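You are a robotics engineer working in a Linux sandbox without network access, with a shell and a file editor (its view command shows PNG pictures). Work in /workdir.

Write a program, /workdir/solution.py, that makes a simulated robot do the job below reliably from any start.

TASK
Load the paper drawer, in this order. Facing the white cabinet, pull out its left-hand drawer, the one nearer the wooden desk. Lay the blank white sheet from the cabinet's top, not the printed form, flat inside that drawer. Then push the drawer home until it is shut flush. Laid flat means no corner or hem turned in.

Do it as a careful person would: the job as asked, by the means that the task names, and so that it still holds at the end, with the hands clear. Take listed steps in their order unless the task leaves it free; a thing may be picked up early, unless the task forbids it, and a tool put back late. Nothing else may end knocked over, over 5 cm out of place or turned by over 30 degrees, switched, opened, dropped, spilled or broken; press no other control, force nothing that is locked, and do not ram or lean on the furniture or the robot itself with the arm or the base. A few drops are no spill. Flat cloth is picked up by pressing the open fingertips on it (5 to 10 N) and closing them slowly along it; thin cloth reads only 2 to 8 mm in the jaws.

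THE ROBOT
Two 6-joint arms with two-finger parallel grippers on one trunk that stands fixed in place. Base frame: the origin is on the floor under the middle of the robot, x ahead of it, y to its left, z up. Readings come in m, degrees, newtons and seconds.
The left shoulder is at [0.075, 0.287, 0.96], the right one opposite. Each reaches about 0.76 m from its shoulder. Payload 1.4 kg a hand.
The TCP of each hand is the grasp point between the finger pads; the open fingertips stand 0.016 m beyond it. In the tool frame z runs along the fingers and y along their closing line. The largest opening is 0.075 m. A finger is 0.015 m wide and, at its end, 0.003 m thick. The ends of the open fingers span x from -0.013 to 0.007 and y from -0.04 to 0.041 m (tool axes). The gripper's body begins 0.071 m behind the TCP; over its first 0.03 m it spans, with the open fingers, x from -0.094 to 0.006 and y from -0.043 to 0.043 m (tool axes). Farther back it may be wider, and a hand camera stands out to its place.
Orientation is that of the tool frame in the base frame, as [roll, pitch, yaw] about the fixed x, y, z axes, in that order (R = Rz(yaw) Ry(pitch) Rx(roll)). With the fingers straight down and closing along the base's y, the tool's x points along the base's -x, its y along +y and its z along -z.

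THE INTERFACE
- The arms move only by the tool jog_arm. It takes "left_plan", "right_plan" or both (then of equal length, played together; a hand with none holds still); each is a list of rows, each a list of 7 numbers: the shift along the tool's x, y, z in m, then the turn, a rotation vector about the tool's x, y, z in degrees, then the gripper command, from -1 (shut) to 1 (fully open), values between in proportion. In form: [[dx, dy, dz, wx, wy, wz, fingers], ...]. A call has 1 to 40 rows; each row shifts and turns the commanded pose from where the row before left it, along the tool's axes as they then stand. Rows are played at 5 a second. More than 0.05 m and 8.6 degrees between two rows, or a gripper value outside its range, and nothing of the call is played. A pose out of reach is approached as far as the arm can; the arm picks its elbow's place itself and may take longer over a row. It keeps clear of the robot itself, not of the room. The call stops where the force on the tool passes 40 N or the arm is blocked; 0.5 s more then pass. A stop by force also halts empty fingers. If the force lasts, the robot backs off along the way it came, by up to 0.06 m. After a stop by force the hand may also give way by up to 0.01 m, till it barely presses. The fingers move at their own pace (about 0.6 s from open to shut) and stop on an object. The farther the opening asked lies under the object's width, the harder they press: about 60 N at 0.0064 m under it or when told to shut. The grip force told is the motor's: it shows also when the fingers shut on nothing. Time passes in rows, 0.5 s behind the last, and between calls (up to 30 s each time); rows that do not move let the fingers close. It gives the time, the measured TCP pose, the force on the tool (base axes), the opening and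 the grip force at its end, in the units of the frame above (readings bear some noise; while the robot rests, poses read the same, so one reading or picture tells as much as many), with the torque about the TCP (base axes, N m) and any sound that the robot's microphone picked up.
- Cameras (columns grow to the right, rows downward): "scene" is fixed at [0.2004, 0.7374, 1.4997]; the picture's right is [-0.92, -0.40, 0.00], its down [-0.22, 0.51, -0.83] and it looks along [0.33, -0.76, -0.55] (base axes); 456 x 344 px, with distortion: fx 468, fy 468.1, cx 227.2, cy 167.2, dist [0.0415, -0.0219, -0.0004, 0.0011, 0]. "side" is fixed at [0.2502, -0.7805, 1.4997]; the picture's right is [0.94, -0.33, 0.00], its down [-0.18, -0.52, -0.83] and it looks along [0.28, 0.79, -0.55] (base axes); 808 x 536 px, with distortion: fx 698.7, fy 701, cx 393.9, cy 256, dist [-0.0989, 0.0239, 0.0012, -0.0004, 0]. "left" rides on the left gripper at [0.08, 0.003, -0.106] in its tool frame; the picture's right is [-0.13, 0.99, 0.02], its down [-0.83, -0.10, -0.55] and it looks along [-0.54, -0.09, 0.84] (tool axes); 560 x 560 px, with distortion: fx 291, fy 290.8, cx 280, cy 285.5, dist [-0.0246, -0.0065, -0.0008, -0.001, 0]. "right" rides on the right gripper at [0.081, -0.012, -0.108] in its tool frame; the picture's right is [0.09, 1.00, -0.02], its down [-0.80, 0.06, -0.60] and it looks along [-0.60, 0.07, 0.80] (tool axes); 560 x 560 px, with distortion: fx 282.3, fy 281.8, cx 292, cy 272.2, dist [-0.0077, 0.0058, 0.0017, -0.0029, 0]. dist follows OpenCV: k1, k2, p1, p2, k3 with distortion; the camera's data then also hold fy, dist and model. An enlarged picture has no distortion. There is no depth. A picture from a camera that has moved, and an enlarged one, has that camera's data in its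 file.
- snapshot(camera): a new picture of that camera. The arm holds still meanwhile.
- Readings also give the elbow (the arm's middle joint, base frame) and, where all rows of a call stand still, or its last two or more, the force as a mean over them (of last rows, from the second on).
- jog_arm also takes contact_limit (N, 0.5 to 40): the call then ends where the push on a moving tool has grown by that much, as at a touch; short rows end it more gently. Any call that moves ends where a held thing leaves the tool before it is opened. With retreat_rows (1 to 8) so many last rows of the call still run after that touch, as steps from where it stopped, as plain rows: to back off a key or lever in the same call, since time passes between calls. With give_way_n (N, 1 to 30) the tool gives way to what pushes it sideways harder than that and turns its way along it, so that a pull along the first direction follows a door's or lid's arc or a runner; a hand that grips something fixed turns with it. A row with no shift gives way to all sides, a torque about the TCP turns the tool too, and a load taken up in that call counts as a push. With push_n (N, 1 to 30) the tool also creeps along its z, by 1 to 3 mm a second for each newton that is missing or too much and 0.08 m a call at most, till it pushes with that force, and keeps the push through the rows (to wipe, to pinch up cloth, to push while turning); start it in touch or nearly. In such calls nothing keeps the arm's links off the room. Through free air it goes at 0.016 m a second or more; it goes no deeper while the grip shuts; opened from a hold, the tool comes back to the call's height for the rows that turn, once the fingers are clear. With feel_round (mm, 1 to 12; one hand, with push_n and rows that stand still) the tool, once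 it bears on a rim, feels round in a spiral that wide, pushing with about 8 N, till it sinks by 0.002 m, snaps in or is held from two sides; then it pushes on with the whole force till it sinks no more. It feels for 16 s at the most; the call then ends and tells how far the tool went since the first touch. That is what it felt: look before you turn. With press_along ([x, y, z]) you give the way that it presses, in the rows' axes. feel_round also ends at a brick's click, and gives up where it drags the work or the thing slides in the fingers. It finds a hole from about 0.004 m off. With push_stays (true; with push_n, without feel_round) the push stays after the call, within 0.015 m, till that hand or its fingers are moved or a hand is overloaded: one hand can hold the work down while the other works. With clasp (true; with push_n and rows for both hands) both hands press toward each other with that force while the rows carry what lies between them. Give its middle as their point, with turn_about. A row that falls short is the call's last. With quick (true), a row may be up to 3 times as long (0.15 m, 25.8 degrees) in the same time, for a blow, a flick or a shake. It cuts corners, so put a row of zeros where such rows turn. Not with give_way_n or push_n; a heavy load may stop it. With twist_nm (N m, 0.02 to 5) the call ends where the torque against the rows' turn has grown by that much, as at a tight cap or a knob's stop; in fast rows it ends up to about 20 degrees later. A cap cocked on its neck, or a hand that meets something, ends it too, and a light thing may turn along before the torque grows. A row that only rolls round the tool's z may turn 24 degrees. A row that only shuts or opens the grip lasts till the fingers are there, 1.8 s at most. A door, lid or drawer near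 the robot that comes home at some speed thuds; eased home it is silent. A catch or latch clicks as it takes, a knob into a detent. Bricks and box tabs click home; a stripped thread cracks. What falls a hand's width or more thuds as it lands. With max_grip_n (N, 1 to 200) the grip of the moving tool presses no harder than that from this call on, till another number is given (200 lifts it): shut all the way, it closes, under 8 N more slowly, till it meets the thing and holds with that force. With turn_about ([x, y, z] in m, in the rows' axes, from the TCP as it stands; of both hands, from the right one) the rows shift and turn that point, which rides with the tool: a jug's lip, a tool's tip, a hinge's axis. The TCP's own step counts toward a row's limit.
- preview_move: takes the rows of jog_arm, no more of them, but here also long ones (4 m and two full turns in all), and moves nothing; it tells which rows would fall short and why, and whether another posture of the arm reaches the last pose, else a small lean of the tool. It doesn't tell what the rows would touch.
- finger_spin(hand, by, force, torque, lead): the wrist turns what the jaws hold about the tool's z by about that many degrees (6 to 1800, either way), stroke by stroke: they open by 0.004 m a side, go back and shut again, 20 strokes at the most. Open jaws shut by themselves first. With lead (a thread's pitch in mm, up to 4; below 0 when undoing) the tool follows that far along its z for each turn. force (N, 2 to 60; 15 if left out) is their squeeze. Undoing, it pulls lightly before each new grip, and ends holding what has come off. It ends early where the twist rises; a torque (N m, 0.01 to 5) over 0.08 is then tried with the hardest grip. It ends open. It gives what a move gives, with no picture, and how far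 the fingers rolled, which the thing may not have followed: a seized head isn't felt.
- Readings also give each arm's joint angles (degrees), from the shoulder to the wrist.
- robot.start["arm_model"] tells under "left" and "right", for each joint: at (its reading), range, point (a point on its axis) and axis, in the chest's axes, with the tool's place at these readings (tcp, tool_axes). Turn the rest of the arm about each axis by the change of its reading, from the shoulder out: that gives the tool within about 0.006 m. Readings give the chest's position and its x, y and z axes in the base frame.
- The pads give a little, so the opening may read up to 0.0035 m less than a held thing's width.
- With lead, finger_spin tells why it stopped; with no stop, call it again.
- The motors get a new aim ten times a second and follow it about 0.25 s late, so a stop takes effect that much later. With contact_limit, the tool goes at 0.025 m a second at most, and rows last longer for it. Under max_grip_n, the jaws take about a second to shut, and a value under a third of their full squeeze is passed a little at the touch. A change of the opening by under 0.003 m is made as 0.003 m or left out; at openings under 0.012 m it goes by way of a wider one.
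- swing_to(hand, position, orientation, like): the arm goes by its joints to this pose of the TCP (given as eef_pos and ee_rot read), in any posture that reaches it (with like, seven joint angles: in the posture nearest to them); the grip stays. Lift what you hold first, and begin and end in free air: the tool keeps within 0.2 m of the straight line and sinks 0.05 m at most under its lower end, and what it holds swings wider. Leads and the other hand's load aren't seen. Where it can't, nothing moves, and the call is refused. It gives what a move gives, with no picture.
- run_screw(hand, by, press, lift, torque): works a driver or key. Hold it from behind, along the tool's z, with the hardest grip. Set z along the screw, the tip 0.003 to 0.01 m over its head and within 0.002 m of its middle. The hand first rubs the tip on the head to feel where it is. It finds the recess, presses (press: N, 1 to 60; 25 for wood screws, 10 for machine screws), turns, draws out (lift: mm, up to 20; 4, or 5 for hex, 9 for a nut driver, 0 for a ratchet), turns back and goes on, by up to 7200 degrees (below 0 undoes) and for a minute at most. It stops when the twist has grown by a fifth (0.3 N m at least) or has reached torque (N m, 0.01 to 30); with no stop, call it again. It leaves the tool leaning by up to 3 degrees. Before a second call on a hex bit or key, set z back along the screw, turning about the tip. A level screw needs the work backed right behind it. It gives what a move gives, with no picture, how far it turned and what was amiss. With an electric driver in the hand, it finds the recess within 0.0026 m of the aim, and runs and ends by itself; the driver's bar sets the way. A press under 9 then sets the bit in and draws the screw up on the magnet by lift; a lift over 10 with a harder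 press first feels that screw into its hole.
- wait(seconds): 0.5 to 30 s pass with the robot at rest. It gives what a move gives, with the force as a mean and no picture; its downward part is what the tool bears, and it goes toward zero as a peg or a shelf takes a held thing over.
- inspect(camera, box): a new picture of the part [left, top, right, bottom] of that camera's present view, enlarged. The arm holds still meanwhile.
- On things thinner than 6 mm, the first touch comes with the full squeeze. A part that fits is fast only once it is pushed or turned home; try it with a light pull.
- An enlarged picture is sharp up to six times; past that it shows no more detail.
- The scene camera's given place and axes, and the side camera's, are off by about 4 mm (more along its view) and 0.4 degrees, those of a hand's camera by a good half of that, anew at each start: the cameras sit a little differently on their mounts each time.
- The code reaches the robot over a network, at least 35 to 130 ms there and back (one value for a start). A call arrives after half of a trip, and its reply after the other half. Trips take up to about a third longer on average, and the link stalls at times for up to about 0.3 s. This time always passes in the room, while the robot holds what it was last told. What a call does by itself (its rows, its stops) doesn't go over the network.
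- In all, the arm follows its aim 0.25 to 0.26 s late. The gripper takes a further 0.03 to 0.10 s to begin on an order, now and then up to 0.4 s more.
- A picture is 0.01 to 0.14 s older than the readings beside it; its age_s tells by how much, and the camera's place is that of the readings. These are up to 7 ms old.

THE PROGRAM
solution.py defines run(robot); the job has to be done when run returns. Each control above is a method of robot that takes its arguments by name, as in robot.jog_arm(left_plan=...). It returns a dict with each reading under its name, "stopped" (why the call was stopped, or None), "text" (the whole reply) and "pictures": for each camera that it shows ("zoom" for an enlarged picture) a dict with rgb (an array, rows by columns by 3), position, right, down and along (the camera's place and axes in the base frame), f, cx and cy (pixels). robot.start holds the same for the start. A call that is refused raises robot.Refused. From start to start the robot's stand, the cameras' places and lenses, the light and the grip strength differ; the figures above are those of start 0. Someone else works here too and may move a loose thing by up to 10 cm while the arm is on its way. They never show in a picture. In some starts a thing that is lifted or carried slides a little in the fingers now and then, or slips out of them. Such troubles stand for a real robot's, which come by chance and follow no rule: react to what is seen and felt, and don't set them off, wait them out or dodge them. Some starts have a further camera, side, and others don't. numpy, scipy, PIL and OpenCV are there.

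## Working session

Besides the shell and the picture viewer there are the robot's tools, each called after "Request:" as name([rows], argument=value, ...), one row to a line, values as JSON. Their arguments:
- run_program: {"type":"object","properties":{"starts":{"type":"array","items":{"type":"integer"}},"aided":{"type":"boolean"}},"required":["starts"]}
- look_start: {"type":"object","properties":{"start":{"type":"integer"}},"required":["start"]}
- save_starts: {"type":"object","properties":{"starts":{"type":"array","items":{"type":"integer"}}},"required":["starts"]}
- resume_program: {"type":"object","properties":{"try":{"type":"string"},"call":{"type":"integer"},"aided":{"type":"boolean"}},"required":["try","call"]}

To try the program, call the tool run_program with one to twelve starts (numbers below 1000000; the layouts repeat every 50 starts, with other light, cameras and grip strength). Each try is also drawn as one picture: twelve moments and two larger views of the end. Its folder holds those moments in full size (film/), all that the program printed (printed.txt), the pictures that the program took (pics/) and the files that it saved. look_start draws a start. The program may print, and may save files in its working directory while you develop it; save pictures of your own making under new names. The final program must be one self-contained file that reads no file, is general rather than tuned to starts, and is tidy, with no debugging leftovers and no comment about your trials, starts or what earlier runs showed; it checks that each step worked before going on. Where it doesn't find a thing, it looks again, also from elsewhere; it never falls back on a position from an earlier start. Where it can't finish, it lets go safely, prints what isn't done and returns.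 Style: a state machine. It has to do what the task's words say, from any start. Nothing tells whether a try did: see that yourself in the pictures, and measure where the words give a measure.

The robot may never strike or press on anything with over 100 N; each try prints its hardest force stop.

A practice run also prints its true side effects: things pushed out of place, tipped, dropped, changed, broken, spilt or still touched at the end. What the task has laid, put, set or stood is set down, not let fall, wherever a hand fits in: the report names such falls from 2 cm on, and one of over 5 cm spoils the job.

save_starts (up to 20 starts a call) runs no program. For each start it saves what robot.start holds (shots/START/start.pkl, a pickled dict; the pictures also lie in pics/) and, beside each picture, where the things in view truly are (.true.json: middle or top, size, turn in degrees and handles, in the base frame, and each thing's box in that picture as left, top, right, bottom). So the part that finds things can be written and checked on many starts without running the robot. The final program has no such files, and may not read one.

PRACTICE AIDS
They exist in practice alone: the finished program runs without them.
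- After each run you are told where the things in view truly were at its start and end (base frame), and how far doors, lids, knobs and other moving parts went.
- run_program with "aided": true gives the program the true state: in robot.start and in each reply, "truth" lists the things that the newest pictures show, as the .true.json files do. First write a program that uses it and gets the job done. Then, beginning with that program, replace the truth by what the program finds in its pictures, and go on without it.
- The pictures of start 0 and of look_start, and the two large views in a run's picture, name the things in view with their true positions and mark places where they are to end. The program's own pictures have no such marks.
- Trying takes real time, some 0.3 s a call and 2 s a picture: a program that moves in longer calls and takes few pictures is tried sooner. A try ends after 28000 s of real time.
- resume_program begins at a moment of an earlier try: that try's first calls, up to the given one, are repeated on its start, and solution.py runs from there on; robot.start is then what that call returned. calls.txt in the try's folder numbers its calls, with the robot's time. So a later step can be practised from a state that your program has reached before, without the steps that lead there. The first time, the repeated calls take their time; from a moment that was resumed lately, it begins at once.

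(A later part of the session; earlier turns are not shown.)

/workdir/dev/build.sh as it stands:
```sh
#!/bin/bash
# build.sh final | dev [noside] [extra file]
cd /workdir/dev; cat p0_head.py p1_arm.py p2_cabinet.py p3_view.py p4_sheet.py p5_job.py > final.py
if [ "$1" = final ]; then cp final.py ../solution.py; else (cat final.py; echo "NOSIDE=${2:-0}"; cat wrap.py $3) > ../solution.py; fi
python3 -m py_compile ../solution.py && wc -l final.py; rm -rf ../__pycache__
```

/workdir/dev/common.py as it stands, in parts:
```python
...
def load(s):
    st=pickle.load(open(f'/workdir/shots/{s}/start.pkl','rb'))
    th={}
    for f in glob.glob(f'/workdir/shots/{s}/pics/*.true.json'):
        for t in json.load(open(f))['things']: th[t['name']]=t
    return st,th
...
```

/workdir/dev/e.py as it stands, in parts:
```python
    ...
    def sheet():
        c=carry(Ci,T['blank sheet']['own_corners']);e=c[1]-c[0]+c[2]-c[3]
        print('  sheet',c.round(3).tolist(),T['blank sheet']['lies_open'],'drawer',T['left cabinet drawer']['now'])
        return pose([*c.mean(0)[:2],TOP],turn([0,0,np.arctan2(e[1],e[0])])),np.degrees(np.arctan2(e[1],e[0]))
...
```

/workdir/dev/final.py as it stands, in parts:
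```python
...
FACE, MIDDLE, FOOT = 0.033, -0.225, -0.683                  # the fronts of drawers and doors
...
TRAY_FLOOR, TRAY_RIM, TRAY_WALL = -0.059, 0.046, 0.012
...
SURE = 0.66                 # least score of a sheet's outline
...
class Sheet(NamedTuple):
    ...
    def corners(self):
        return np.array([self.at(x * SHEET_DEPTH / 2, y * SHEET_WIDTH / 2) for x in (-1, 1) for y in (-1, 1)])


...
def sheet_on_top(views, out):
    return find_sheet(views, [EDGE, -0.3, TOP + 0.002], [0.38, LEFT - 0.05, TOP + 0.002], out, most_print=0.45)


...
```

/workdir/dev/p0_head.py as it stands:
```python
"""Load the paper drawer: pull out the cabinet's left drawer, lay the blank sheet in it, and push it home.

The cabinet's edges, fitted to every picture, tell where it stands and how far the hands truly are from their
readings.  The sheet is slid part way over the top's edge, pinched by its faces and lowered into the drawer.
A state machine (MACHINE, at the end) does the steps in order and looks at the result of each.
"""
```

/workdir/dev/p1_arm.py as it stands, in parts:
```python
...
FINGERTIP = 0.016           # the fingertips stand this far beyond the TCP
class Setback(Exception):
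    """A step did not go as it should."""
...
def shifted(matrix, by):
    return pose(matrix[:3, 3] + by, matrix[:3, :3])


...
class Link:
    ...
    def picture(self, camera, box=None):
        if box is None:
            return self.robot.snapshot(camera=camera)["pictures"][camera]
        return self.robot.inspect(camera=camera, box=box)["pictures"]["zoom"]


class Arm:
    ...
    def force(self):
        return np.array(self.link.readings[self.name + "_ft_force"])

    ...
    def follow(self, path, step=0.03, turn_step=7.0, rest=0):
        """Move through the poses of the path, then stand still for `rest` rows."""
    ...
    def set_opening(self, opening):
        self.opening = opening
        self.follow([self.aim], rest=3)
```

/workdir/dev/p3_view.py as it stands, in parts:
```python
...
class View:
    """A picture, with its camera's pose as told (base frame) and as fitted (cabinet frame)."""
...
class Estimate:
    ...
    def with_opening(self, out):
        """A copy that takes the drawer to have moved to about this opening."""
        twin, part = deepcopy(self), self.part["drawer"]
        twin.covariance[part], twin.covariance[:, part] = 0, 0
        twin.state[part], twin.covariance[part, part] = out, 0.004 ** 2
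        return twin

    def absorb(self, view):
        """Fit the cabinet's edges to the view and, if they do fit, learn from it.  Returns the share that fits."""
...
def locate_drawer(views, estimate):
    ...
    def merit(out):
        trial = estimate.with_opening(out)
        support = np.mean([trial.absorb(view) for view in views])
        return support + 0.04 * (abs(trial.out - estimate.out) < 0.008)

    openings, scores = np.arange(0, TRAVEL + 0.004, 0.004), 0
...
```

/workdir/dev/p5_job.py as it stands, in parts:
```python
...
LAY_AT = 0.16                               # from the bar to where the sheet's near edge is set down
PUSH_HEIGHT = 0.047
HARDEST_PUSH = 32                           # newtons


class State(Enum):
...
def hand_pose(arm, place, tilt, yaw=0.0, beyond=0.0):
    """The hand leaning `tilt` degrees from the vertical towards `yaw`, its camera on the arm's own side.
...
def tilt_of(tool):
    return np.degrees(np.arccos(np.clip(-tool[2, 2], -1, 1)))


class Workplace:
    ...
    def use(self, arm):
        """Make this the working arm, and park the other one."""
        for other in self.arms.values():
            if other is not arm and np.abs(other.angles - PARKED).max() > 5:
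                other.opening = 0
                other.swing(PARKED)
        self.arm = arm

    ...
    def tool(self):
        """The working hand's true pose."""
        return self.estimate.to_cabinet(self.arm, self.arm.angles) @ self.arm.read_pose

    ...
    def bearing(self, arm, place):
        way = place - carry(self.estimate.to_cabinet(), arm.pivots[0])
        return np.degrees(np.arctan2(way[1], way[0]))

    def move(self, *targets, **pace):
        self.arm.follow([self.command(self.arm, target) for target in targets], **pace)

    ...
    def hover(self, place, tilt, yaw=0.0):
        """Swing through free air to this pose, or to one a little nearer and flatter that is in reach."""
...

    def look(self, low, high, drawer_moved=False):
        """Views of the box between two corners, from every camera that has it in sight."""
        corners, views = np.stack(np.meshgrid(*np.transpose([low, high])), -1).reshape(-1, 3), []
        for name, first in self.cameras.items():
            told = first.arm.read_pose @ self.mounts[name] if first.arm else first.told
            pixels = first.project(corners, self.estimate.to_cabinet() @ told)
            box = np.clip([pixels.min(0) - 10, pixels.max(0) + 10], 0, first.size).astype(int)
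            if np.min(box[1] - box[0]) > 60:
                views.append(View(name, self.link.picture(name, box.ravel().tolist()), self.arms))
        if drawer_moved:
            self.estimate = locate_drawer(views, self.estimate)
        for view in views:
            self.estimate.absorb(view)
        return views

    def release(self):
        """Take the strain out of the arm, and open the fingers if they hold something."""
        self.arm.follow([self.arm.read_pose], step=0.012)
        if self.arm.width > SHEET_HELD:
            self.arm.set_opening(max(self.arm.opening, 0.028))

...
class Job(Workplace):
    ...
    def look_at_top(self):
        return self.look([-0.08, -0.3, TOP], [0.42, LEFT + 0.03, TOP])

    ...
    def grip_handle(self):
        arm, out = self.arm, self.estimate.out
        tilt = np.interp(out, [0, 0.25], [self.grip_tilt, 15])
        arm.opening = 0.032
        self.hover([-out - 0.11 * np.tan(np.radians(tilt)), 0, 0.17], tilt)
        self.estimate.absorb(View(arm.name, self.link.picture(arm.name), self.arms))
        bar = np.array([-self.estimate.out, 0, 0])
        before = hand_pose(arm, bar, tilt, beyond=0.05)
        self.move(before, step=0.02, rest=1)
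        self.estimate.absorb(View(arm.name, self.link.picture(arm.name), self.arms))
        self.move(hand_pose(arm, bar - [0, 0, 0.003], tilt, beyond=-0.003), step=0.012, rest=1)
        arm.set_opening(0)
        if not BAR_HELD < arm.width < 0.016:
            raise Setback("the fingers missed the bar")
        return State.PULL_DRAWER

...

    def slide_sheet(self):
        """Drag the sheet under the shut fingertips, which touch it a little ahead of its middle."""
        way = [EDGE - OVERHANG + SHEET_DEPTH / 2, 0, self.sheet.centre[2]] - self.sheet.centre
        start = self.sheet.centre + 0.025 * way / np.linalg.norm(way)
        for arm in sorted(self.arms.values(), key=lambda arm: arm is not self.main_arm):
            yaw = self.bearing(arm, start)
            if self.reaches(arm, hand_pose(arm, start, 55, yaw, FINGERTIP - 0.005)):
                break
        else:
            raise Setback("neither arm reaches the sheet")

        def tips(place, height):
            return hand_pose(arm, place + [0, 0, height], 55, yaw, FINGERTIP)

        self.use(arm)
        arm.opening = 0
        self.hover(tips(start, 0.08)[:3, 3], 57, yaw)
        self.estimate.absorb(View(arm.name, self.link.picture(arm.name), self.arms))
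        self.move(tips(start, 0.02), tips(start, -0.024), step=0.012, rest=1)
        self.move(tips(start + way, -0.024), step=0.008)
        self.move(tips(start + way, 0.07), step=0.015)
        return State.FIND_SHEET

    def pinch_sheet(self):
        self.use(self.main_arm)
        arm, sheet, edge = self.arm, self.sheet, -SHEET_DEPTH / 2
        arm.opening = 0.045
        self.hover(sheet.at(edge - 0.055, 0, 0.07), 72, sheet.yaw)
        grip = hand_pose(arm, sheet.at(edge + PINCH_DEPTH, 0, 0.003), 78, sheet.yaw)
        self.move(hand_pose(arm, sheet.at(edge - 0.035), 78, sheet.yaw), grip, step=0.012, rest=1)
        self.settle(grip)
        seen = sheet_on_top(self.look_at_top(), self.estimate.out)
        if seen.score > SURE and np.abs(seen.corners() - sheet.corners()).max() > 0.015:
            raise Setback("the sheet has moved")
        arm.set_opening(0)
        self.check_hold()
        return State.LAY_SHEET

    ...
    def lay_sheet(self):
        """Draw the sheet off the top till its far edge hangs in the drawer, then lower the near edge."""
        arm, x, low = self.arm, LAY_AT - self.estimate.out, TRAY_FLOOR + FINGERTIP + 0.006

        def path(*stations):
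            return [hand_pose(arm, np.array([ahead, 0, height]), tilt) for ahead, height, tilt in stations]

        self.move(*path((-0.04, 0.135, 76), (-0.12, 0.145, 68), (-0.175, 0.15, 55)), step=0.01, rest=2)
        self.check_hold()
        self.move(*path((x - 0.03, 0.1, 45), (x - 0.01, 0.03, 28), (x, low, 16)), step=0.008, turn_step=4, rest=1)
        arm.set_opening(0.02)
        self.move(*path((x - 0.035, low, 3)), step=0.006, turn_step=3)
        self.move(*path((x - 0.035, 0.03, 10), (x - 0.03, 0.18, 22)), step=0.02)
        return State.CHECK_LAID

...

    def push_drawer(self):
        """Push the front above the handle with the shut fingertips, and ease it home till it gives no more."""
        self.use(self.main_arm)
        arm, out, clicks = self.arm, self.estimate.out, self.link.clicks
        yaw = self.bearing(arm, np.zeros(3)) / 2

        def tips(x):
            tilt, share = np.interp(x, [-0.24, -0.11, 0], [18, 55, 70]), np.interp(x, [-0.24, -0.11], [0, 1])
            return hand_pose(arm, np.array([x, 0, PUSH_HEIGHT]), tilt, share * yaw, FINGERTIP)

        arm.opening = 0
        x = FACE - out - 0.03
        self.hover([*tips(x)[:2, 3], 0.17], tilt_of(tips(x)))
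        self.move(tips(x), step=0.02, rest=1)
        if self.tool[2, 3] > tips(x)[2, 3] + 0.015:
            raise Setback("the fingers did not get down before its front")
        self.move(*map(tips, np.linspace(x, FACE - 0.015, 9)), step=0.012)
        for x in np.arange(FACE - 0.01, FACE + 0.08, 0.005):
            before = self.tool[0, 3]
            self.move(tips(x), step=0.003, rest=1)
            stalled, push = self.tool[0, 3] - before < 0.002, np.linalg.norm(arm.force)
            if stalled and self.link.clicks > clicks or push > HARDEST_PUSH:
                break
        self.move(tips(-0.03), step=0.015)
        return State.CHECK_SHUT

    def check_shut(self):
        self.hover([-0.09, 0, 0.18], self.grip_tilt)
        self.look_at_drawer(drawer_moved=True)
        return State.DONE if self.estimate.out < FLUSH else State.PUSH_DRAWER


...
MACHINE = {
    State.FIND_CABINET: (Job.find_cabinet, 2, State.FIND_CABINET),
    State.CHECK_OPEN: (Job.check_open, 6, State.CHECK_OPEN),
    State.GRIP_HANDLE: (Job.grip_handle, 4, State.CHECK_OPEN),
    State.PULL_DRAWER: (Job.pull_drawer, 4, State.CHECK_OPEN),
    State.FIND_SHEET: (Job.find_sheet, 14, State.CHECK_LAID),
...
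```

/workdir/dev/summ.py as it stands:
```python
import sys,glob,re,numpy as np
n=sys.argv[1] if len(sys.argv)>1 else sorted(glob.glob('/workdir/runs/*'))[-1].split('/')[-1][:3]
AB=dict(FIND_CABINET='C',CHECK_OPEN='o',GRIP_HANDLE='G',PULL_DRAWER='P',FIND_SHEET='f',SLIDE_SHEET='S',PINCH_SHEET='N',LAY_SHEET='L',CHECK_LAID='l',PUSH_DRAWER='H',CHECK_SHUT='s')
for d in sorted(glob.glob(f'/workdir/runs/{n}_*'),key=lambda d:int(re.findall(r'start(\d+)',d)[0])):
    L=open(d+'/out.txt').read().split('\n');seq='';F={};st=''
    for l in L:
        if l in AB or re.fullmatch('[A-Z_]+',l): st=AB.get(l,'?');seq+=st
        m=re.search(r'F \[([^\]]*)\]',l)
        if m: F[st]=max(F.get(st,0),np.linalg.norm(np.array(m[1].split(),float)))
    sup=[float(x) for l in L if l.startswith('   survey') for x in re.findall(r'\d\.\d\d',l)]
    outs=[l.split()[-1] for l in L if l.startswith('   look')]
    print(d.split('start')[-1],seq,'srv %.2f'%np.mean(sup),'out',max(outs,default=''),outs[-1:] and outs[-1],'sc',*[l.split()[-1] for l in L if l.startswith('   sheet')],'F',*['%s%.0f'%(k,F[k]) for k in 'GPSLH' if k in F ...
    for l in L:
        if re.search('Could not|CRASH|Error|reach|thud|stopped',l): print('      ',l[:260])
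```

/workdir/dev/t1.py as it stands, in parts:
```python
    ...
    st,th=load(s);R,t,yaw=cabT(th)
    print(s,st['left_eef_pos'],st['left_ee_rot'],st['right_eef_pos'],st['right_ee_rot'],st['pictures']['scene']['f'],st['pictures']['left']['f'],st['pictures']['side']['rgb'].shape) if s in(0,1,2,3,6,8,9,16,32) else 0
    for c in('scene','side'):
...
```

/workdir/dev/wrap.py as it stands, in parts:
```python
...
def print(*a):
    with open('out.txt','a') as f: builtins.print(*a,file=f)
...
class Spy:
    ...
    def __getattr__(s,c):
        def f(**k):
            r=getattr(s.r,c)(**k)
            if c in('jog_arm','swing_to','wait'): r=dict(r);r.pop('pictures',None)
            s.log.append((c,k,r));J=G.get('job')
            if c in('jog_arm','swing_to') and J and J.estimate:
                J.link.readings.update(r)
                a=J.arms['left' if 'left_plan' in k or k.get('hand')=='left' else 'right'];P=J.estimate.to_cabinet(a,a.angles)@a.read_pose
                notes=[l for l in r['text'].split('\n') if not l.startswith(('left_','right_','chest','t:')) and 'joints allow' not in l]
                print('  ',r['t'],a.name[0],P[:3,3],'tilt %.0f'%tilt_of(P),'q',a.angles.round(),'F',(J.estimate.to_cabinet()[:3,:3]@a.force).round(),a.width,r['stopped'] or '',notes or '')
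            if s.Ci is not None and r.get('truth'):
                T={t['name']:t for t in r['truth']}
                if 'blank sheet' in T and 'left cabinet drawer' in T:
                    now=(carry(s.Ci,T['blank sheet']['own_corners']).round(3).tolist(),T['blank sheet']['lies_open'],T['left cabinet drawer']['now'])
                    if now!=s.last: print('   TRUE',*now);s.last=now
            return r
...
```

View /workdir/dev/m1.png

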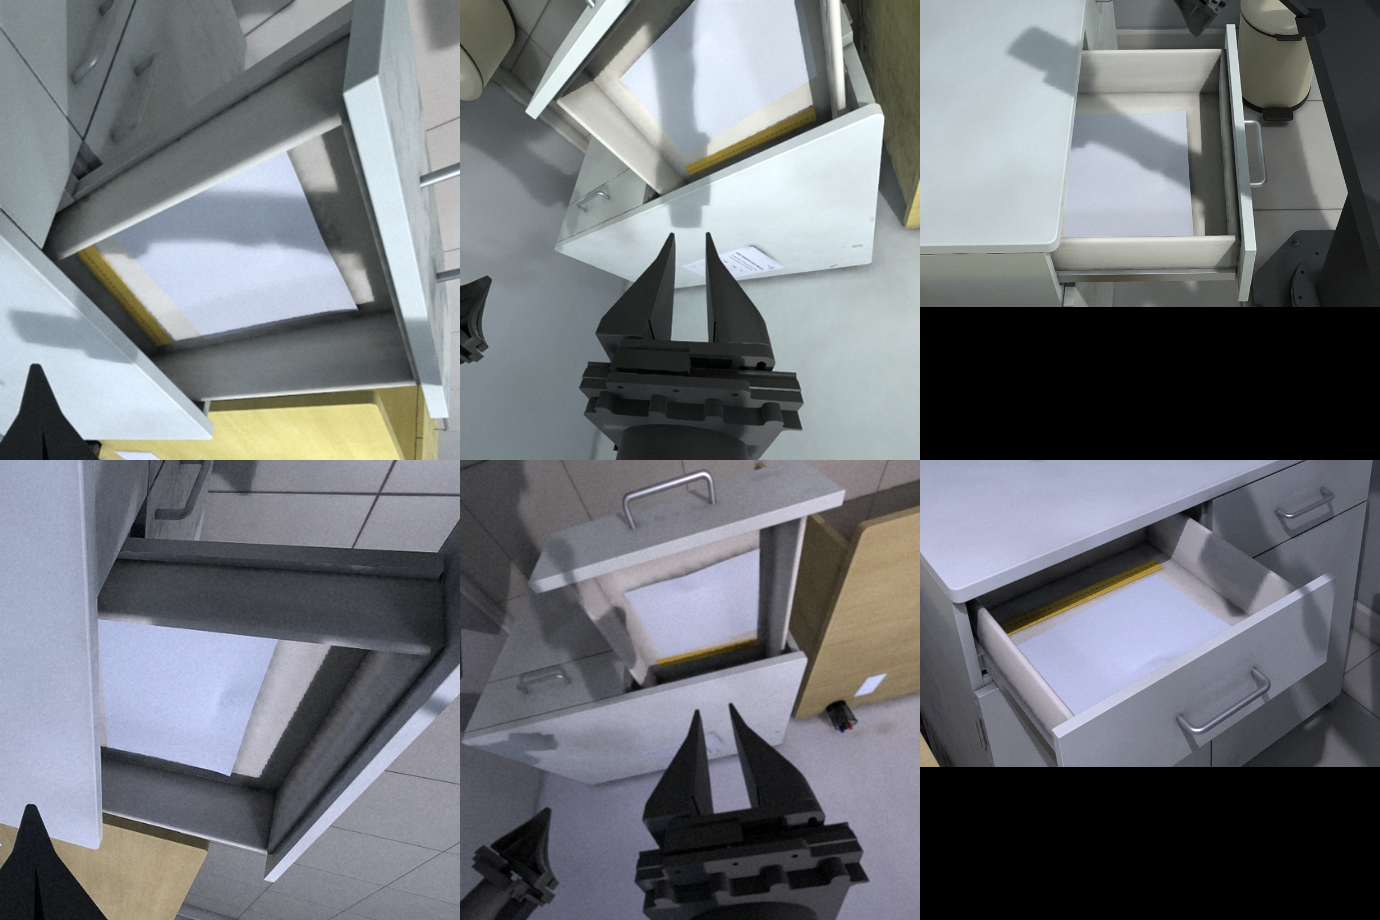

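```bash
cd /workdir/dev && python3 - <<'EOF'
def sub(f,a,b):
    s=open(f).read();assert s.count(a)==1,(f,a,s.count(a));open(f,'w').write(s.replace(a,b))
sub('p3_view.py','''        support = np.mean([trial.absorb(view) for view in views])
        return support + 0.04 * (abs(trial.out - estimate.out) < 0.008)
''','''        return np.mean([trial.absorb(view) for view in views]) + 0.03 * (out == estimate.out)
''')
f='p5_job.py'
s=open(f).read()
a=s.index('    def push_drawer(self):');b=s.index('    def check_shut(self):')
s=s[:a]+'''    def push_drawer(self):
        """Push the front above the handle with the shut fingertips, and ease it home till its catch has taken."""
        self.use(self.main_arm)
        arm, clicks = self.arm, self.link.clicks
        yaw = self.bearing(arm, np.zeros(3)) / 2

        def tips(x):
            tilt, share = np.interp(x, [-0.24, -0.11, 0], [18, 55, 70]), np.interp(x, [-0.24, -0.11], [0, 1])
            return hand_pose(arm, np.array([x, 0, PUSH_HEIGHT]), tilt, share * yaw, FINGERTIP)

        arm.opening = 0
        start, aim = FACE - self.estimate.out - 0.03, FACE - 0.015
        self.hover([*tips(start)[:2, 3], 0.17], tilt_of(tips(start)))
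        self.move(tips(start), step=0.02, rest=1)
        if self.tool[2, 3] > tips(start)[2, 3] + 0.015:
            raise Setback("the fingers did not get down before its front")
        self.move(*map(tips, np.linspace(start, aim, 9)), step=0.012)
        while aim < FACE + 0.08 and arm.force < HARDEST_PUSH - 5:
            before = self.tool[0, 3]
            aim += min(0.005, (HARDEST_PUSH - arm.force) / STIFFNESS)
            self.move(tips(aim), step=0.003, rest=1)
            if self.link.clicks > clicks and (self.tool[0, 3] < before + 0.002 or arm.force > 15):
                self.estimate = self.estimate.with_opening(0)
                break
        self.move(tips(-0.03), step=0.015)
        return State.CHECK_SHUT

'''+s[b:]
s=s.replace('self.hover([-0.09, 0, 0.18], self.grip_tilt)','self.hover([-0.09, 0, 0.195], self.grip_tilt)')
s=s.replace('HARDEST_PUSH = 32                           # newtons\n','HARDEST_PUSH, STIFFNESS = 36, 6000          # N, and N per m of a stretched arm\n')
open(f,'w').write(s)
sub('p1_arm.py','''        return np.array(self.link.readings[self.name + "_ft_force"])''','''        return np.linalg.norm(self.link.readings[self.name + "_ft_force"])''')
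sub('wrap.py','@a.force)',"@np.array(r[a.name+'_ft_force']))")
sub(f,'''        self.hover(tips(start, 0.08)[:3, 3], 57, yaw)
        self.estimate.absorb(View(arm.name, self.link.picture(arm.name), self.arms))
''','''        self.hover(tips(start, 0.08)[:3, 3], 57, yaw)
        self.check_unmoved()
''')
sub(f,'''        seen = sheet_on_top(self.look_at_top(), self.estimate.out)
        if seen.score > SURE and np.abs(seen.corners() - sheet.corners()).max() > 0.015:
            raise Setback("the sheet has moved")
        arm.set_opening(0)
''','''        self.check_unmoved()
        arm.set_opening(0)
''')
sub(f,'''    def slide_sheet(self):''','''    def check_unmoved(self):
        seen = sheet_on_top(self.look_at_top(), self.estimate.out)
        if seen.score > SURE and np.abs(seen.corners() - self.sheet.corners()).max() > 0.015:
            raise Setback("the sheet has moved")

    def slide_sheet(self):''')
sub(f,'''        arm, x, low = self.arm, LAY_AT - self.estimate.out, TRAY_FLOOR + FINGERTIP + 0.006
''','''        arm, x, low = self.arm, LAY_AT - self.estimate.out, TRAY_FLOOR + FINGERTIP + 0.016
''')
sub(f,'(x - 0.01, 0.03, 28), (x, low, 16))','(x - 0.01, 0.03, 28), (x, low, 19))')
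sub(f,'''        self.move(*path((x - 0.035, low, 3)), step=0.006, turn_step=3)
        self.move(*path((x - 0.035, 0.03, 10), (x - 0.03, 0.18, 22)), step=0.02)
''','''        self.move(*path((x - 0.04, low - 0.007, 2)), step=0.006, turn_step=3, rest=1)
        self.move(*path((x - 0.04, 0.03, 8), (x - 0.03, 0.18, 22)), step=0.02)
''')
s=open(f).read()
s=s.replace('self.estimate.absorb(View(arm.name, self.link.picture(arm.name), self.arms))','self.glance()')
s=s.replace('''    def look(self, low, high, drawer_moved=False):''','''    def glance(self):
        """Let the working hand's camera tell where that hand truly is."""
        self.estimate.absorb(View(self.arm.name, self.link.picture(self.arm.name), self.arms))

    def look(self, low, high, drawer_moved=False):''')
open(f,'w').write(s)
EOF
./build.sh dev 0; awk 'length>120{print FILENAME": "FNR": "length}' final.py
```

```text
1027 final.py
```

Request:
run_program(starts=[59,82,58,15,66,20,21,22,23,24])

```text
start 59: the program ran to its end; ended at 201 s after 90 calls; force stops 0; side effects: none; picture: runs/018_start59/film.png
truly, at the start (base frame, m): left cabinet drawer middle [0.761, -0.248, 0.73], slid to 0.0 (shut 0.0, open 0.33); blank sheet middle [0.738, -0.223, 0.864], its own corners [[0.564, -0.275, 0.867], [0.728, -0.405, 0.864], [0.913, -0.172, 0.864], [0.748, -0.042, 0.867]], 100% lying open
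truly, at the end (base frame, m): left cabinet drawer middle [0.761, -0.248, 0.73], slid to -0.0 (shut 0.0, open 0.33); blank sheet middle [0.809, -0.284, 0.693], its own corners [[0.633, -0.326, 0.696], [0.79, -0.465, 0.693], [0.986, -0.242, 0.693], [0.829, -0.103, 0.696]], 100% lying open
truly, parts that move: left cabinet drawer slides from 0 (shut) to 330 (open) mm: 0 at the start, 0 to 287.7 on the way, -0 at the end; left cabinet door turns from 0 (shut) to 100 (open) degrees: 0 at the start, 0 to 0 on the way, 0 at the end

start 82: the program ran to its end; ended at 198 s after 91 calls; force stops 0; side effects: none; picture: runs/018_start82/film.png
truly, at the start (base frame, m): left cabinet drawer middle [0.744, -0.255, 0.719], slid to 0.0 (shut 0.0, open 0.33); blank sheet middle [0.72, -0.231, 0.852], its own corners [[0.55, -0.293, 0.856], [0.722, -0.413, 0.852], [0.891, -0.169, 0.852], [0.719, -0.049, 0.856]], 100% lying open; right cabinet drawer middle [0.465, -0.608, 0.719], slid to 0.0 (shut 0.0, open 0.33)
truly, at the end (base frame, m): left cabinet drawer middle [0.744, -0.255, 0.719], slid to 0.0 (shut 0.0, open 0.33); blank sheet middle [0.789, -0.295, 0.681], its own corners [[0.615, -0.346, 0.685], [0.78, -0.477, 0.681], [0.964, -0.244, 0.681], [0.8, -0.113, 0.685]], 100% lying open
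truly, parts that move: left cabinet drawer slides from 0 (shut) to 330 (open) mm: 0 at the start, 0 to 286.9 on the way, 0 at the end; right cabinet drawer slides from 0 (shut) to 330 (open) mm: 0 at the start, 0 to 0 on the way, 0 at the end; left cabinet door turns from 0 (shut) to 100 (open) degrees: 0 at the start, 0 to 0 on the way, 0 at the end

start 58: the program ran to its end; ended at 192 s after 90 calls; force stops 0; side effects: none; picture: runs/018_start58/film.png
truly, at the start (base frame, m): left cabinet drawer middle [0.728, -0.238, 0.718], slid to 0.0 (shut 0.0, open 0.33); blank sheet middle [0.704, -0.213, 0.852], its own corners [[0.532, -0.272, 0.855], [0.702, -0.395, 0.852], [0.877, -0.155, 0.852], [0.707, -0.031, 0.855]], 100% lying open
truly, at the end (base frame, m): left cabinet drawer middle [0.728, -0.238, 0.718], slid to 0.0 (shut 0.0, open 0.33); blank sheet middle [0.776, -0.264, 0.681], its own corners [[0.604, -0.322, 0.684], [0.773, -0.446, 0.681], [0.948, -0.206, 0.681], [0.779, -0.082, 0.684]], 100% lying open
truly, parts that move: left cabinet drawer slides from 0 (shut) to 330 (open) mm: 0 at the start, 0 to 281.8 on the way, 0 at the end; left cabinet door turns from 0 (shut) to 100 (open) degrees: 0 at the start, 0 to 0 on the way, 0 at the end

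start 15: the program ran to its end; ended at 187 s after 88 calls; force stops 0; side effects: none; picture: runs/018_start15/film.png
truly, at the start (base frame, m): left cabinet drawer middle [0.743, -0.023, 0.726], slid to 0.0 (shut 0.0, open 0.33); blank sheet middle [0.71, -0.017, 0.859], its own corners [[0.605, -0.166, 0.862], [0.815, -0.165, 0.859], [0.814, 0.132, 0.859], [0.604, 0.131, 0.862]], 100% lying open
truly, at the end (base frame, m): left cabinet drawer middle [0.743, -0.023, 0.726], slid to 0.0 (shut 0.0, open 0.33); blank sheet middle [0.796, -0.012, 0.688], its own corners [[0.693, -0.162, 0.692], [0.903, -0.159, 0.688], [0.9, 0.138, 0.688], [0.69, 0.135, 0.691]], 100% lying open
truly, parts that move: left cabinet drawer slides from 0 (shut) to 330 (open) mm: 0 at the start, 0 to 260.7 on the way, 0 at the end; left cabinet door turns from 0 (shut) to 100 (open) degrees: 0 at the start, 0 to 0 on the way, 0 at the end

start 66: the program ran to its end; ended at 197 s after 92 calls; force stops 0; side effects: none; picture: runs/018_start66/film.png
truly, at the start (base frame, m): left cabinet drawer middle [0.747, -0.226, 0.726], slid to 0.0 (shut 0.0, open 0.33); blank sheet middle [0.723, -0.202, 0.86], its own corners [[0.552, -0.265, 0.863], [0.725, -0.384, 0.86], [0.894, -0.14, 0.86], [0.721, -0.02, 0.863]], 100% lying open; right cabinet drawer middle [0.468, -0.58, 0.726], slid to 0.0 (shut 0.0, open 0.33)
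truly, at the end (base frame, m): left cabinet drawer middle [0.747, -0.226, 0.726], slid to 0.0 (shut 0.0, open 0.33); blank sheet middle [0.792, -0.262, 0.689], its own corners [[0.618, -0.315, 0.692], [0.784, -0.444, 0.689], [0.966, -0.21, 0.689], [0.801, -0.081, 0.692]], 100% lying open
truly, parts that move: left cabinet drawer slides from 0 (shut) to 330 (open) mm: 0 at the start, 0 to 289.5 on the way, 0 at the end; right cabinet drawer slides from 0 (shut) to 330 (open) mm: 0 at the start, 0 to 0 on the way, 0 at the end; left cabinet door turns from 0 (shut) to 100 (open) degrees: 0 at the start, 0 to 0 on the way, 0 at the end

start 20: the program ran to its end; ended at 187 s after 88 calls; force stops 0; side effects: none; picture: runs/018_start20/film.png
truly, at the start (base frame, m): left cabinet drawer middle [0.742, 0.028, 0.721], slid to 0.0 (shut 0.0, open 0.33); blank sheet middle [0.708, 0.032, 0.855], its own corners [[0.614, -0.124, 0.858], [0.823, -0.109, 0.854], [0.803, 0.187, 0.854], [0.593, 0.172, 0.858]], 100% lying open
truly, at the end (base frame, m): left cabinet drawer middle [0.742, 0.028, 0.721], slid to 0.0 (shut 0.0, open 0.33); blank sheet middle [0.793, 0.043, 0.684], its own corners [[0.701, -0.113, 0.687], [0.91, -0.096, 0.683], [0.886, 0.2, 0.683], [0.677, 0.183, 0.687]], 100% lying open
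truly, parts that move: left cabinet drawer slides from 0 (shut) to 330 (open) mm: 0 at the start, 0 to 276 on the way, 0 at the end; left cabinet door turns from 0 (shut) to 100 (open) degrees: 0 at the start, 0 to 0 on the way, 0 at the end

start 21: the program ran to its end; ended at 187 s after 94 calls; force stops 0; side effects: none; picture: runs/018_start21/film.png
truly, at the start (base frame, m): left cabinet drawer middle [0.711, -0.017, 0.731], slid to 0.0 (shut 0.0, open 0.33); blank sheet middle [0.678, -0.009, 0.865], its own corners [[0.566, -0.153, 0.868], [0.776, -0.162, 0.865], [0.789, 0.134, 0.865], [0.58, 0.144, 0.868]], 100% lying open
truly, at the end (base frame, m): left cabinet drawer middle [0.711, -0.017, 0.731], slid to 0.0004 (shut 0.0, open 0.33); blank sheet middle [0.77, -0.022, 0.694], its own corners [[0.652, -0.16, 0.697], [0.861, -0.179, 0.694], [0.888, 0.117, 0.694], [0.679, 0.136, 0.697]], 100% lying open
truly, parts that move: left cabinet drawer slides from 0 (shut) to 330 (open) mm: 0 at the start, 0 to 249.2 on the way, 0.4 at the end; left cabinet door turns from 0 (shut) to 100 (open) degrees: 0 at the start, 0 to 0 on the way, 0 at the end

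start 22: the program ran to its end; ended at 185 s after 93 calls; force stops 0; side effects: none; picture: runs/018_start22/film.png
truly, at the start (base frame, m): left cabinet drawer middle [0.723, 0.041, 0.732], slid to 0.0 (shut 0.0, open 0.33); blank sheet middle [0.689, 0.044, 0.866], its own corners [[0.598, -0.114, 0.869], [0.807, -0.094, 0.866], [0.779, 0.201, 0.866], [0.57, 0.181, 0.869]], 100% lying open
truly, at the end (base frame, m): left cabinet drawer middle [0.723, 0.041, 0.732], slid to -0.0 (shut 0.0, open 0.33); blank sheet middle [0.781, 0.045, 0.695], its own corners [[0.684, -0.109, 0.698], [0.893, -0.097, 0.695], [0.877, 0.199, 0.695], [0.668, 0.188, 0.698]], 100% lying open
truly, parts that move: left cabinet drawer slides from 0 (shut) to 330 (open) mm: 0 at the start, 0 to 254.4 on the way, -0 at the end; left cabinet door turns from 0 (shut) to 100 (open) degrees: 0 at the start, 0 to 0 on the way, 0 at the end

start 23: the program ran to its end; ended at 194 s after 89 calls; force stops 0; side effects: none; picture: runs/018_start23/film.png
truly, at the start (base frame, m): left cabinet drawer middle [0.725, -0.052, 0.727], slid to 0.0 (shut 0.0, open 0.33); blank sheet middle [0.691, -0.049, 0.861], its own corners [[0.596, -0.204, 0.864], [0.806, -0.19, 0.86], [0.786, 0.107, 0.86], [0.576, 0.092, 0.864]], 100% lying open
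truly, at the end (base frame, m): left cabinet drawer middle [0.725, -0.052, 0.727], slid to -0.0 (shut 0.0, open 0.33); blank sheet middle [0.783, -0.046, 0.69], its own corners [[0.683, -0.197, 0.693], [0.892, -0.192, 0.689], [0.884, 0.105, 0.689], [0.674, 0.099, 0.693]], 100% lying open
truly, parts that move: left cabinet drawer slides from 0 (shut) to 330 (open) mm: 0 at the start, 0 to 259.2 on the way, -0 at the end; left cabinet door turns from 0 (shut) to 100 (open) degrees: 0 at the start, 0 to 0 on the way, 0 at the end

start 24: the program ran to its end; ended at 192 s after 88 calls; force stops 0; side effects: none; picture: runs/018_start24/film.png
truly, at the start (base frame, m): left cabinet drawer middle [0.747, 0.024, 0.72], slid to 0.0 (shut 0.0, open 0.33); blank sheet middle [0.713, 0.027, 0.854], its own corners [[0.619, -0.128, 0.857], [0.828, -0.113, 0.853], [0.807, 0.183, 0.853], [0.598, 0.168, 0.857]], 100% lying open
truly, at the end (base frame, m): left cabinet drawer middle [0.747, 0.024, 0.72], slid to -0.0 (shut 0.0, open 0.33); blank sheet middle [0.805, 0.031, 0.683], its own corners [[0.705, -0.122, 0.686], [0.915, -0.114, 0.682], [0.905, 0.183, 0.682], [0.695, 0.175, 0.686]], 100% lying open
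truly, parts that move: left cabinet drawer slides from 0 (shut) to 330 (open) mm: 0 at the start, 0 to 281.6 on the way, -0 at the end; left cabinet door turns from 0 (shut) to 100 (open) degrees: 0 at the start, 0 to 0 on the way, 0 at the end
```

```bash
cd /workdir/dev && python3 summ.py
```

```text
15 CoGPofSfNLlHs srv 0.81 out 0.2608 0.0001 sc 1.15 1.11 1.26 1.10 1.04 F G11 P20 S7 L5 H14 Done: th cpu 77
20 CoGPofSfNLlHs srv 0.81 out 0.2783 0.0004 sc 1.23 1.13 1.27 1.23 1.07 F G5 P21 S5 L5 H11 Done: th cpu 79
21 CoGPofSfNLlHs srv 0.78 out 0.2498 0.0010 sc 1.20 1.15 1.25 1.25 1.14 F G4 P16 S6 L6 H10 Done: th cpu 78
22 CoGPofSfNLlHs srv 0.82 out 0.2563 -0.0000 sc 1.23 1.17 1.27 1.28 1.20 F G6 P17 S6 L6 H16 Done: th cpu 78
23 CoGPofSfNLlHs srv 0.79 out 0.2608 0.0001 sc 1.34 1.25 1.43 1.26 1.25 F G7 P15 S5 L12 H14 Done: th cpu 80
24 CoGPofSfNLlHs srv 0.81 out 0.2821 -0.0000 sc 1.32 1.36 1.44 1.35 1.22 F G6 P20 S7 L6 H11 Done: th cpu 77
58 CoGPofSfNLlHs srv 0.80 out 0.2839 -0.0016 sc 1.19 1.04 1.25 1.09 1.04 F G14 P21 S6 L6 H22 Done: th cpu 78
59 CoGPofSfNLlHs srv 0.86 out 0.2889 0.0003 sc 1.17 0.89 1.26 1.13 1.16 F G13 P18 S6 L8 H22 Done: th cpu 79
66 CoGPofSfNLlHs srv 0.77 out 0.2898 0.0006 sc 1.27 1.06 1.34 1.24 1.12 F G9 P16 S6 L8 H22 Done: th cpu 73
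82 CoGPofSfNLlHs srv 0.74 out 0.2868 0.0004 sc 0.87 0.78 0.98 0.95 1.17 F G11 P18 S6 L7 H23 Done: th cpu 76
```

```bash
cd /workdir/dev && cat > inj_body.py <<'EOF'

_run2=run
def run(robot):
    kind,arg=INJ[tuple(robot.start['left_eef_pos'])];print('INJECT',kind,arg);done=[]
    def once(st,fn):
        old,n,a=MACHINE[st]
        def f(job):
            if done: return old(job)
            done.append(1);return fn(job,old)
        MACHINE[st]=(f,n,a)
    def moved(job,old):
        way=np.array([*arg[:2],0.]);start=job.sheet.centre+0.02*way/np.linalg.norm(way)+[0,arg[2],0];arm=job.arm;yaw=job.bearing(arm,start)
        tips=lambda p,h:hand_pose(arm,p+[0,0,h],60,yaw,FINGERTIP)
        arm.opening=0;job.hover(tips(start,.08)[:3,3],60,yaw);job.glance()
        job.move(tips(start,.02),tips(start,-.02),step=.012,rest=1);job.move(tips(start+way,-.02),step=.008);job.move(tips(start+way-[.01,0,0],.05),step=.015)
        return old(job)
    def slip(job,old):
        arm=job.arm;x=LAY_AT-job.estimate.out
        S=[(-0.04,0.135,76),(-0.08,0.14,72),(-0.12,0.145,68),(-0.175,0.15,55),(x-0.03,0.1,45)][:arg]
        job.move(*[hand_pose(arm,np.array([a,0,h]),t) for a,h,t in S],step=.01)
        arm.set_opening(.02);job.move(hand_pose(arm,np.array([S[-1][0],0,S[-1][1]]),S[-1][2],beyond=.045),rest=2);arm.set_opening(0)
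        raise Setback('injected slip')
    def barslip(job,old):
        job.move(shifted(job.tool,[-arg,0,0]),step=.012);job.release();job.arm.follow([shifted(job.arm.aim,-.04*job.arm.aim[:3,2])]);job.arm.set_opening(0)
        raise Setback('injected bar slip')
    once(*{'move':(State.SLIDE_SHEET,moved),'slip':(State.LAY_SHEET,slip),'bar':(State.PULL_DRAWER,barslip)}[kind])
    _run2(robot)
EOF
cat > mkinj.py <<'EOF'
import pickle,sys
D=eval(sys.argv[1])
open('/workdir/dev/inj.py','w').write('INJ='+repr({tuple(pickle.load(open(f'/workdir/shots/{s}/start.pkl','rb'))['left_eef_pos']):v for s,v in D.items()})+open('/workdir/dev/inj_body.py').read())
EOF
python3 mkinj.py "{25:('move',(.1,0,0)),26:('move',(0,-.1,0)),27:('move',(0.02,.1,0)),28:('move',(.07,0,.08)),29:('slip',1),30:('slip',3),33:('slip',4),34:('slip',5),36:('bar',.14),9:('move',(.06,.07,0))}" && head -c 700 inj.py && ./build.sh dev 1 inj.py
```

```text
INJ={(0.3018, 0.1413, 1.0218): ('move', (0.1, 0, 0)), (0.2858, 0.1712, 1.0088): ('move', (0, -0.1, 0)), (0.2977, 0.15, 1.0217): ('move', (0.02, 0.1, 0)), (0.2635, 0.0745, 1.0086): ('move', (0.07, 0, 0.08)), (0.2594, 0.0883, 1.0195): ('slip', 1), (0.302, 0.1396, 1.0127): ('slip', 3), (0.2565, 0.0905, 1.0073): ('slip', 4), (0.2562, 0.0974, 1.0193): ('slip', 5), (0.2849, 0.1732, 1.013): ('bar', 0.14), (0.2619, 0.0811, 1.0239): ('move', (0.06, 0.07, 0))}
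_run2=run
def run(robot):
    kind,arg=INJ[tuple(robot.start['left_eef_pos'])];print('INJECT',kind,arg);done=[]
    def once(st,fn):
        old,n,a=MACHINE[st]
        def f(job):
            if done: return old(job)
            done.append(1);1027 final.py
```

Request:
run_program(starts=[25,26,27,28,29,30,33,34,36,9], aided=true)

```text
start 25: the program ran to its end; ended at 223 s after 111 calls; force stops 0; side effects: none; picture: runs/019_start25/film.png
truly, at the start (base frame, m): left cabinet drawer middle [0.737, -0.013, 0.728], slid to 0.0 (shut 0.0, open 0.33); blank sheet middle [0.704, -0.008, 0.862], its own corners [[0.604, -0.16, 0.865], [0.813, -0.153, 0.861], [0.804, 0.144, 0.861], [0.594, 0.137, 0.865]], 100% lying open
truly, at the end (base frame, m): left cabinet drawer middle [0.46, -0.005, 0.728], slid to 0.2772 (shut 0.0, open 0.33); blank sheet middle [0.614, -0.003, 0.861], its own corners [[0.512, -0.154, 0.862], [0.722, -0.149, 0.861], [0.716, 0.148, 0.861], [0.506, 0.143, 0.857]], 100% lying open; left cabinet drawer compartment top [0.519, -0.006, 0.69], turned -92.0 degrees
truly, parts that move: left cabinet drawer slides from 0 (shut) to 330 (open) mm: 0 at the start, 0 to 277.2 on the way, 277.2 at the end; left cabinet door turns from 0 (shut) to 100 (open) degrees: 0 at the start, 0 to 0 on the way, 0 at the end

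start 26: the program ran to its end; ended at 194 s after 93 calls; force stops 0; side effects: none; picture: runs/019_start26/film.png
truly, at the start (base frame, m): left cabinet drawer middle [0.734, 0.046, 0.716], slid to 0.0 (shut 0.0, open 0.33); blank sheet middle [0.7, 0.048, 0.849], its own corners [[0.614, -0.112, 0.852], [0.822, -0.087, 0.849], [0.786, 0.208, 0.849], [0.578, 0.182, 0.853]], 100% lying open
truly, at the end (base frame, m): left cabinet drawer middle [0.734, 0.046, 0.716], slid to 0.0 (shut 0.0, open 0.33); blank sheet middle [0.787, 0.058, 0.678], its own corners [[0.695, -0.098, 0.681], [0.904, -0.081, 0.678], [0.88, 0.215, 0.678], [0.671, 0.198, 0.682]], 100% lying open
truly, parts that move: left cabinet drawer slides from 0 (shut) to 330 (open) mm: 0 at the start, 0 to 286.2 on the way, 0 at the end; left cabinet door turns from 0 (shut) to 100 (open) degrees: 0 at the start, 0 to 0 on the way, 0 at the end; right cabinet drawer slides from 0 (shut) to 330 (open) mm: 0 at the start, 0 to 0 on the way, 0 at the end

start 27: the program ran to its end; ended at 193 s after 93 calls; force stops 0; side effects: none; picture: runs/019_start27/film.png
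truly, at the start (base frame, m): left cabinet drawer middle [0.721, 0.025, 0.728], slid to 0.0 (shut 0.0, open 0.33); blank sheet middle [0.687, 0.025, 0.862], its own corners [[0.609, -0.139, 0.865], [0.816, -0.104, 0.862], [0.765, 0.189, 0.862], [0.559, 0.153, 0.865]], 100% lying open
truly, at the end (base frame, m): left cabinet drawer middle [0.721, 0.025, 0.728], slid to 0.0 (shut 0.0, open 0.33); blank sheet middle [0.78, 0.034, 0.691], its own corners [[0.696, -0.128, 0.694], [0.904, -0.099, 0.691], [0.864, 0.195, 0.691], [0.656, 0.167, 0.694]], 100% lying open
truly, parts that move: left cabinet drawer slides from 0 (shut) to 330 (open) mm: 0 at the start, 0 to 269.3 on the way, 0 at the end; left cabinet door turns from 0 (shut) to 100 (open) degrees: 0 at the start, 0 to 0 on the way, 0 at the end

start 28: the program ran to its end; ended at 228 s after 111 calls; force stops 0; side effects: none; picture: runs/019_start28/film.png
truly, at the start (base frame, m): left cabinet drawer middle [0.745, -0.037, 0.715], slid to 0.0 (shut 0.0, open 0.33); blank sheet middle [0.711, -0.036, 0.849], its own corners [[0.626, -0.196, 0.852], [0.834, -0.17, 0.848], [0.797, 0.125, 0.848], [0.589, 0.099, 0.852]], 100% lying open
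truly, at the end (base frame, m): left cabinet drawer middle [0.463, -0.055, 0.715], slid to 0.283 (shut 0.0, open 0.33); blank sheet middle [0.635, -0.042, 0.849], its own corners [[0.542, -0.198, 0.851], [0.752, -0.182, 0.848], [0.728, 0.114, 0.848], [0.519, 0.098, 0.85]], 100% lying open; left cabinet drawer compartment top [0.522, -0.051, 0.677], turned -86.0 degrees
truly, parts that move: left cabinet drawer slides from 0 (shut) to 330 (open) mm: 0 at the start, 0 to 283 on the way, 283 at the end; left cabinet door turns from 0 (shut) to 100 (open) degrees: 0 at the start, 0 to 0 on the way, 0 at the end

start 29: the program ran to its end; ended at 250 s after 126 calls; force stops 0; side effects: none; picture: runs/019_start29/film.png
truly, at the start (base frame, m): left cabinet drawer middle [0.717, 0.01, 0.726], slid to 0.0 (shut 0.0, open 0.33); blank sheet middle [0.684, 0.013, 0.859], its own corners [[0.591, -0.144, 0.863], [0.8, -0.126, 0.859], [0.776, 0.17, 0.859], [0.567, 0.152, 0.863]], 100% lying open
truly, at the end (base frame, m): left cabinet drawer middle [0.717, 0.01, 0.726], slid to 0.0001 (shut 0.0, open 0.33); blank sheet middle [0.776, 0.015, 0.688], its own corners [[0.677, -0.138, 0.692], [0.887, -0.129, 0.688], [0.874, 0.168, 0.688], [0.665, 0.159, 0.692]], 100% lying open
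truly, parts that move: left cabinet drawer slides from 0 (shut) to 330 (open) mm: 0 at the start, 0 to 260.7 on the way, 0.1 at the end; left cabinet door turns from 0 (shut) to 100 (open) degrees: 0 at the start, 0 to 0 on the way, 0 at the end

start 30: the program ran to its end; ended at 157 s after 85 calls; force stops 0; side effects: none; picture: runs/019_start30/film.png
truly, at the start (base frame, m): left cabinet drawer middle [0.707, 0.038, 0.719], slid to 0.0 (shut 0.0, open 0.33); blank sheet middle [0.673, 0.038, 0.853], its own corners [[0.596, -0.127, 0.856], [0.803, -0.09, 0.852], [0.75, 0.202, 0.852], [0.544, 0.165, 0.856]], 100% lying open
truly, at the end (base frame, m): left cabinet drawer middle [0.707, 0.038, 0.719], slid to -0.0 (shut 0.0, open 0.33); blank sheet middle [0.718, 0.023, 0.682], its own corners [[0.676, -0.15, 0.701], [0.87, -0.077, 0.681], [0.762, 0.199, 0.681], [0.566, 0.123, 0.685]], 100% lying open
truly, parts that move: left cabinet drawer slides from 0 (shut) to 330 (open) mm: 0 at the start, 0 to 256.5 on the way, -0 at the end; left cabinet door turns from 0 (shut) to 100 (open) degrees: 0 at the start, 0 to 0 on the way, 0 at the end

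start 33: the program ran to its end; ended at 165 s after 86 calls; force stops 0; side effects: none; picture: runs/019_start33/film.png
truly, at the start (base frame, m): left cabinet drawer middle [0.716, -0.012, 0.713], slid to 0.0 (shut 0.0, open 0.33); blank sheet middle [0.682, -0.009, 0.847], its own corners [[0.587, -0.164, 0.85], [0.796, -0.15, 0.847], [0.777, 0.146, 0.847], [0.568, 0.133, 0.85]], 100% lying open
truly, at the end (base frame, m): left cabinet drawer middle [0.716, -0.012, 0.713], slid to 0.0 (shut 0.0, open 0.33); blank sheet middle [0.687, -0.006, 0.676], its own corners [[0.585, -0.156, 0.679], [0.795, -0.153, 0.676], [0.79, 0.144, 0.676], [0.58, 0.141, 0.679]], 100% lying open
truly, parts that move: left cabinet drawer slides from 0 (shut) to 330 (open) mm: 0 at the start, 0 to 248.9 on the way, 0 at the end; left cabinet door turns from 0 (shut) to 100 (open) degrees: 0 at the start, 0 to 0 on the way, 0 at the end

start 34: the program ran to its end; ended at 159 s after 85 calls; force stops 0; side effects: none; picture: runs/019_start34/film.png
truly, at the start (base frame, m): left cabinet drawer middle [0.72, -0.011, 0.726], slid to 0.0 (shut 0.0, open 0.33); blank sheet middle [0.687, -0.004, 0.86], its own corners [[0.578, -0.15, 0.863], [0.788, -0.156, 0.859], [0.796, 0.141, 0.859], [0.586, 0.147, 0.863]], 100% lying open
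truly, at the end (base frame, m): left cabinet drawer middle [0.72, -0.011, 0.726], slid to 0.0002 (shut 0.0, open 0.33); blank sheet middle [0.725, -0.009, 0.689], its own corners [[0.605, -0.145, 0.692], [0.814, -0.168, 0.688], [0.846, 0.127, 0.688], [0.637, 0.15, 0.692]], 100% lying open
truly, parts that move: left cabinet drawer slides from 0 (shut) to 330 (open) mm: 0 at the start, 0 to 263.6 on the way, 0.2 at the end; left cabinet door turns from 0 (shut) to 100 (open) degrees: 0 at the start, 0 to 0 on the way, 0 at the end

start 36: the program ran to its end; ended at 195 s after 99 calls; force stops 0; side effects: none; picture: runs/019_start36/film.png
truly, at the start (base frame, m): left cabinet drawer middle [0.734, 0.048, 0.719], slid to 0.0 (shut 0.0, open 0.33); blank sheet middle [0.7, 0.052, 0.853], its own corners [[0.605, -0.103, 0.856], [0.815, -0.089, 0.853], [0.795, 0.207, 0.853], [0.585, 0.193, 0.856]], 100% lying open
truly, at the end (base frame, m): left cabinet drawer middle [0.734, 0.048, 0.719], slid to -0.0 (shut 0.0, open 0.33); blank sheet middle [0.791, 0.053, 0.682], its own corners [[0.692, -0.099, 0.685], [0.901, -0.091, 0.682], [0.891, 0.205, 0.682], [0.681, 0.198, 0.685]], 100% lying open; left cabinet drawer compartment top [0.793, 0.049, 0.682], turned -90.0 degrees
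truly, parts that move: left cabinet drawer slides from 0 (shut) to 330 (open) mm: 0 at the start, 0 to 271.2 on the way, -0 at the end; left cabinet door turns from 0 (shut) to 100 (open) degrees: 0 at the start, 0 to 0 on the way, 0 at the end

start 9: the program ran to its end; ended at 171 s after 110 calls; force stops 0; side effects: none; picture: runs/019_start9/film.png
truly, at the start (base frame, m): left cabinet drawer middle [0.761, -0.248, 0.73], slid to 0.0 (shut 0.0, open 0.33); blank sheet middle [0.738, -0.223, 0.864], its own corners [[0.564, -0.275, 0.867], [0.728, -0.405, 0.864], [0.913, -0.172, 0.864], [0.748, -0.042, 0.867]], 100% lying open; right cabinet drawer middle [0.46, -0.584, 0.73], slid to 0.0 (shut 0.0, open 0.33)
truly, at the end (base frame, m): left cabinet drawer middle [0.548, -0.057, 0.73], slid to 0.2864 (shut 0.0, open 0.33); blank sheet middle [0.676, -0.176, 0.864], its own corners [[0.504, -0.235, 0.867], [0.674, -0.358, 0.864], [0.848, -0.118, 0.864], [0.678, 0.005, 0.863]], 100% lying open; left cabinet drawer compartment top [0.592, -0.097, 0.693], turned -132.0 degrees
truly, parts that move: left cabinet drawer slides from 0 (shut) to 330 (open) mm: 0 at the start, 0 to 286.4 on the way, 286.4 at the end; right cabinet drawer slides from 0 (shut) to 330 (open) mm: 0 at the start, 0 to 0 on the way, 0 at the end; left cabinet door turns from 0 (shut) to 100 (open) degrees: 0 at the start, 0 to 0 on the way, 0 at the end
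```

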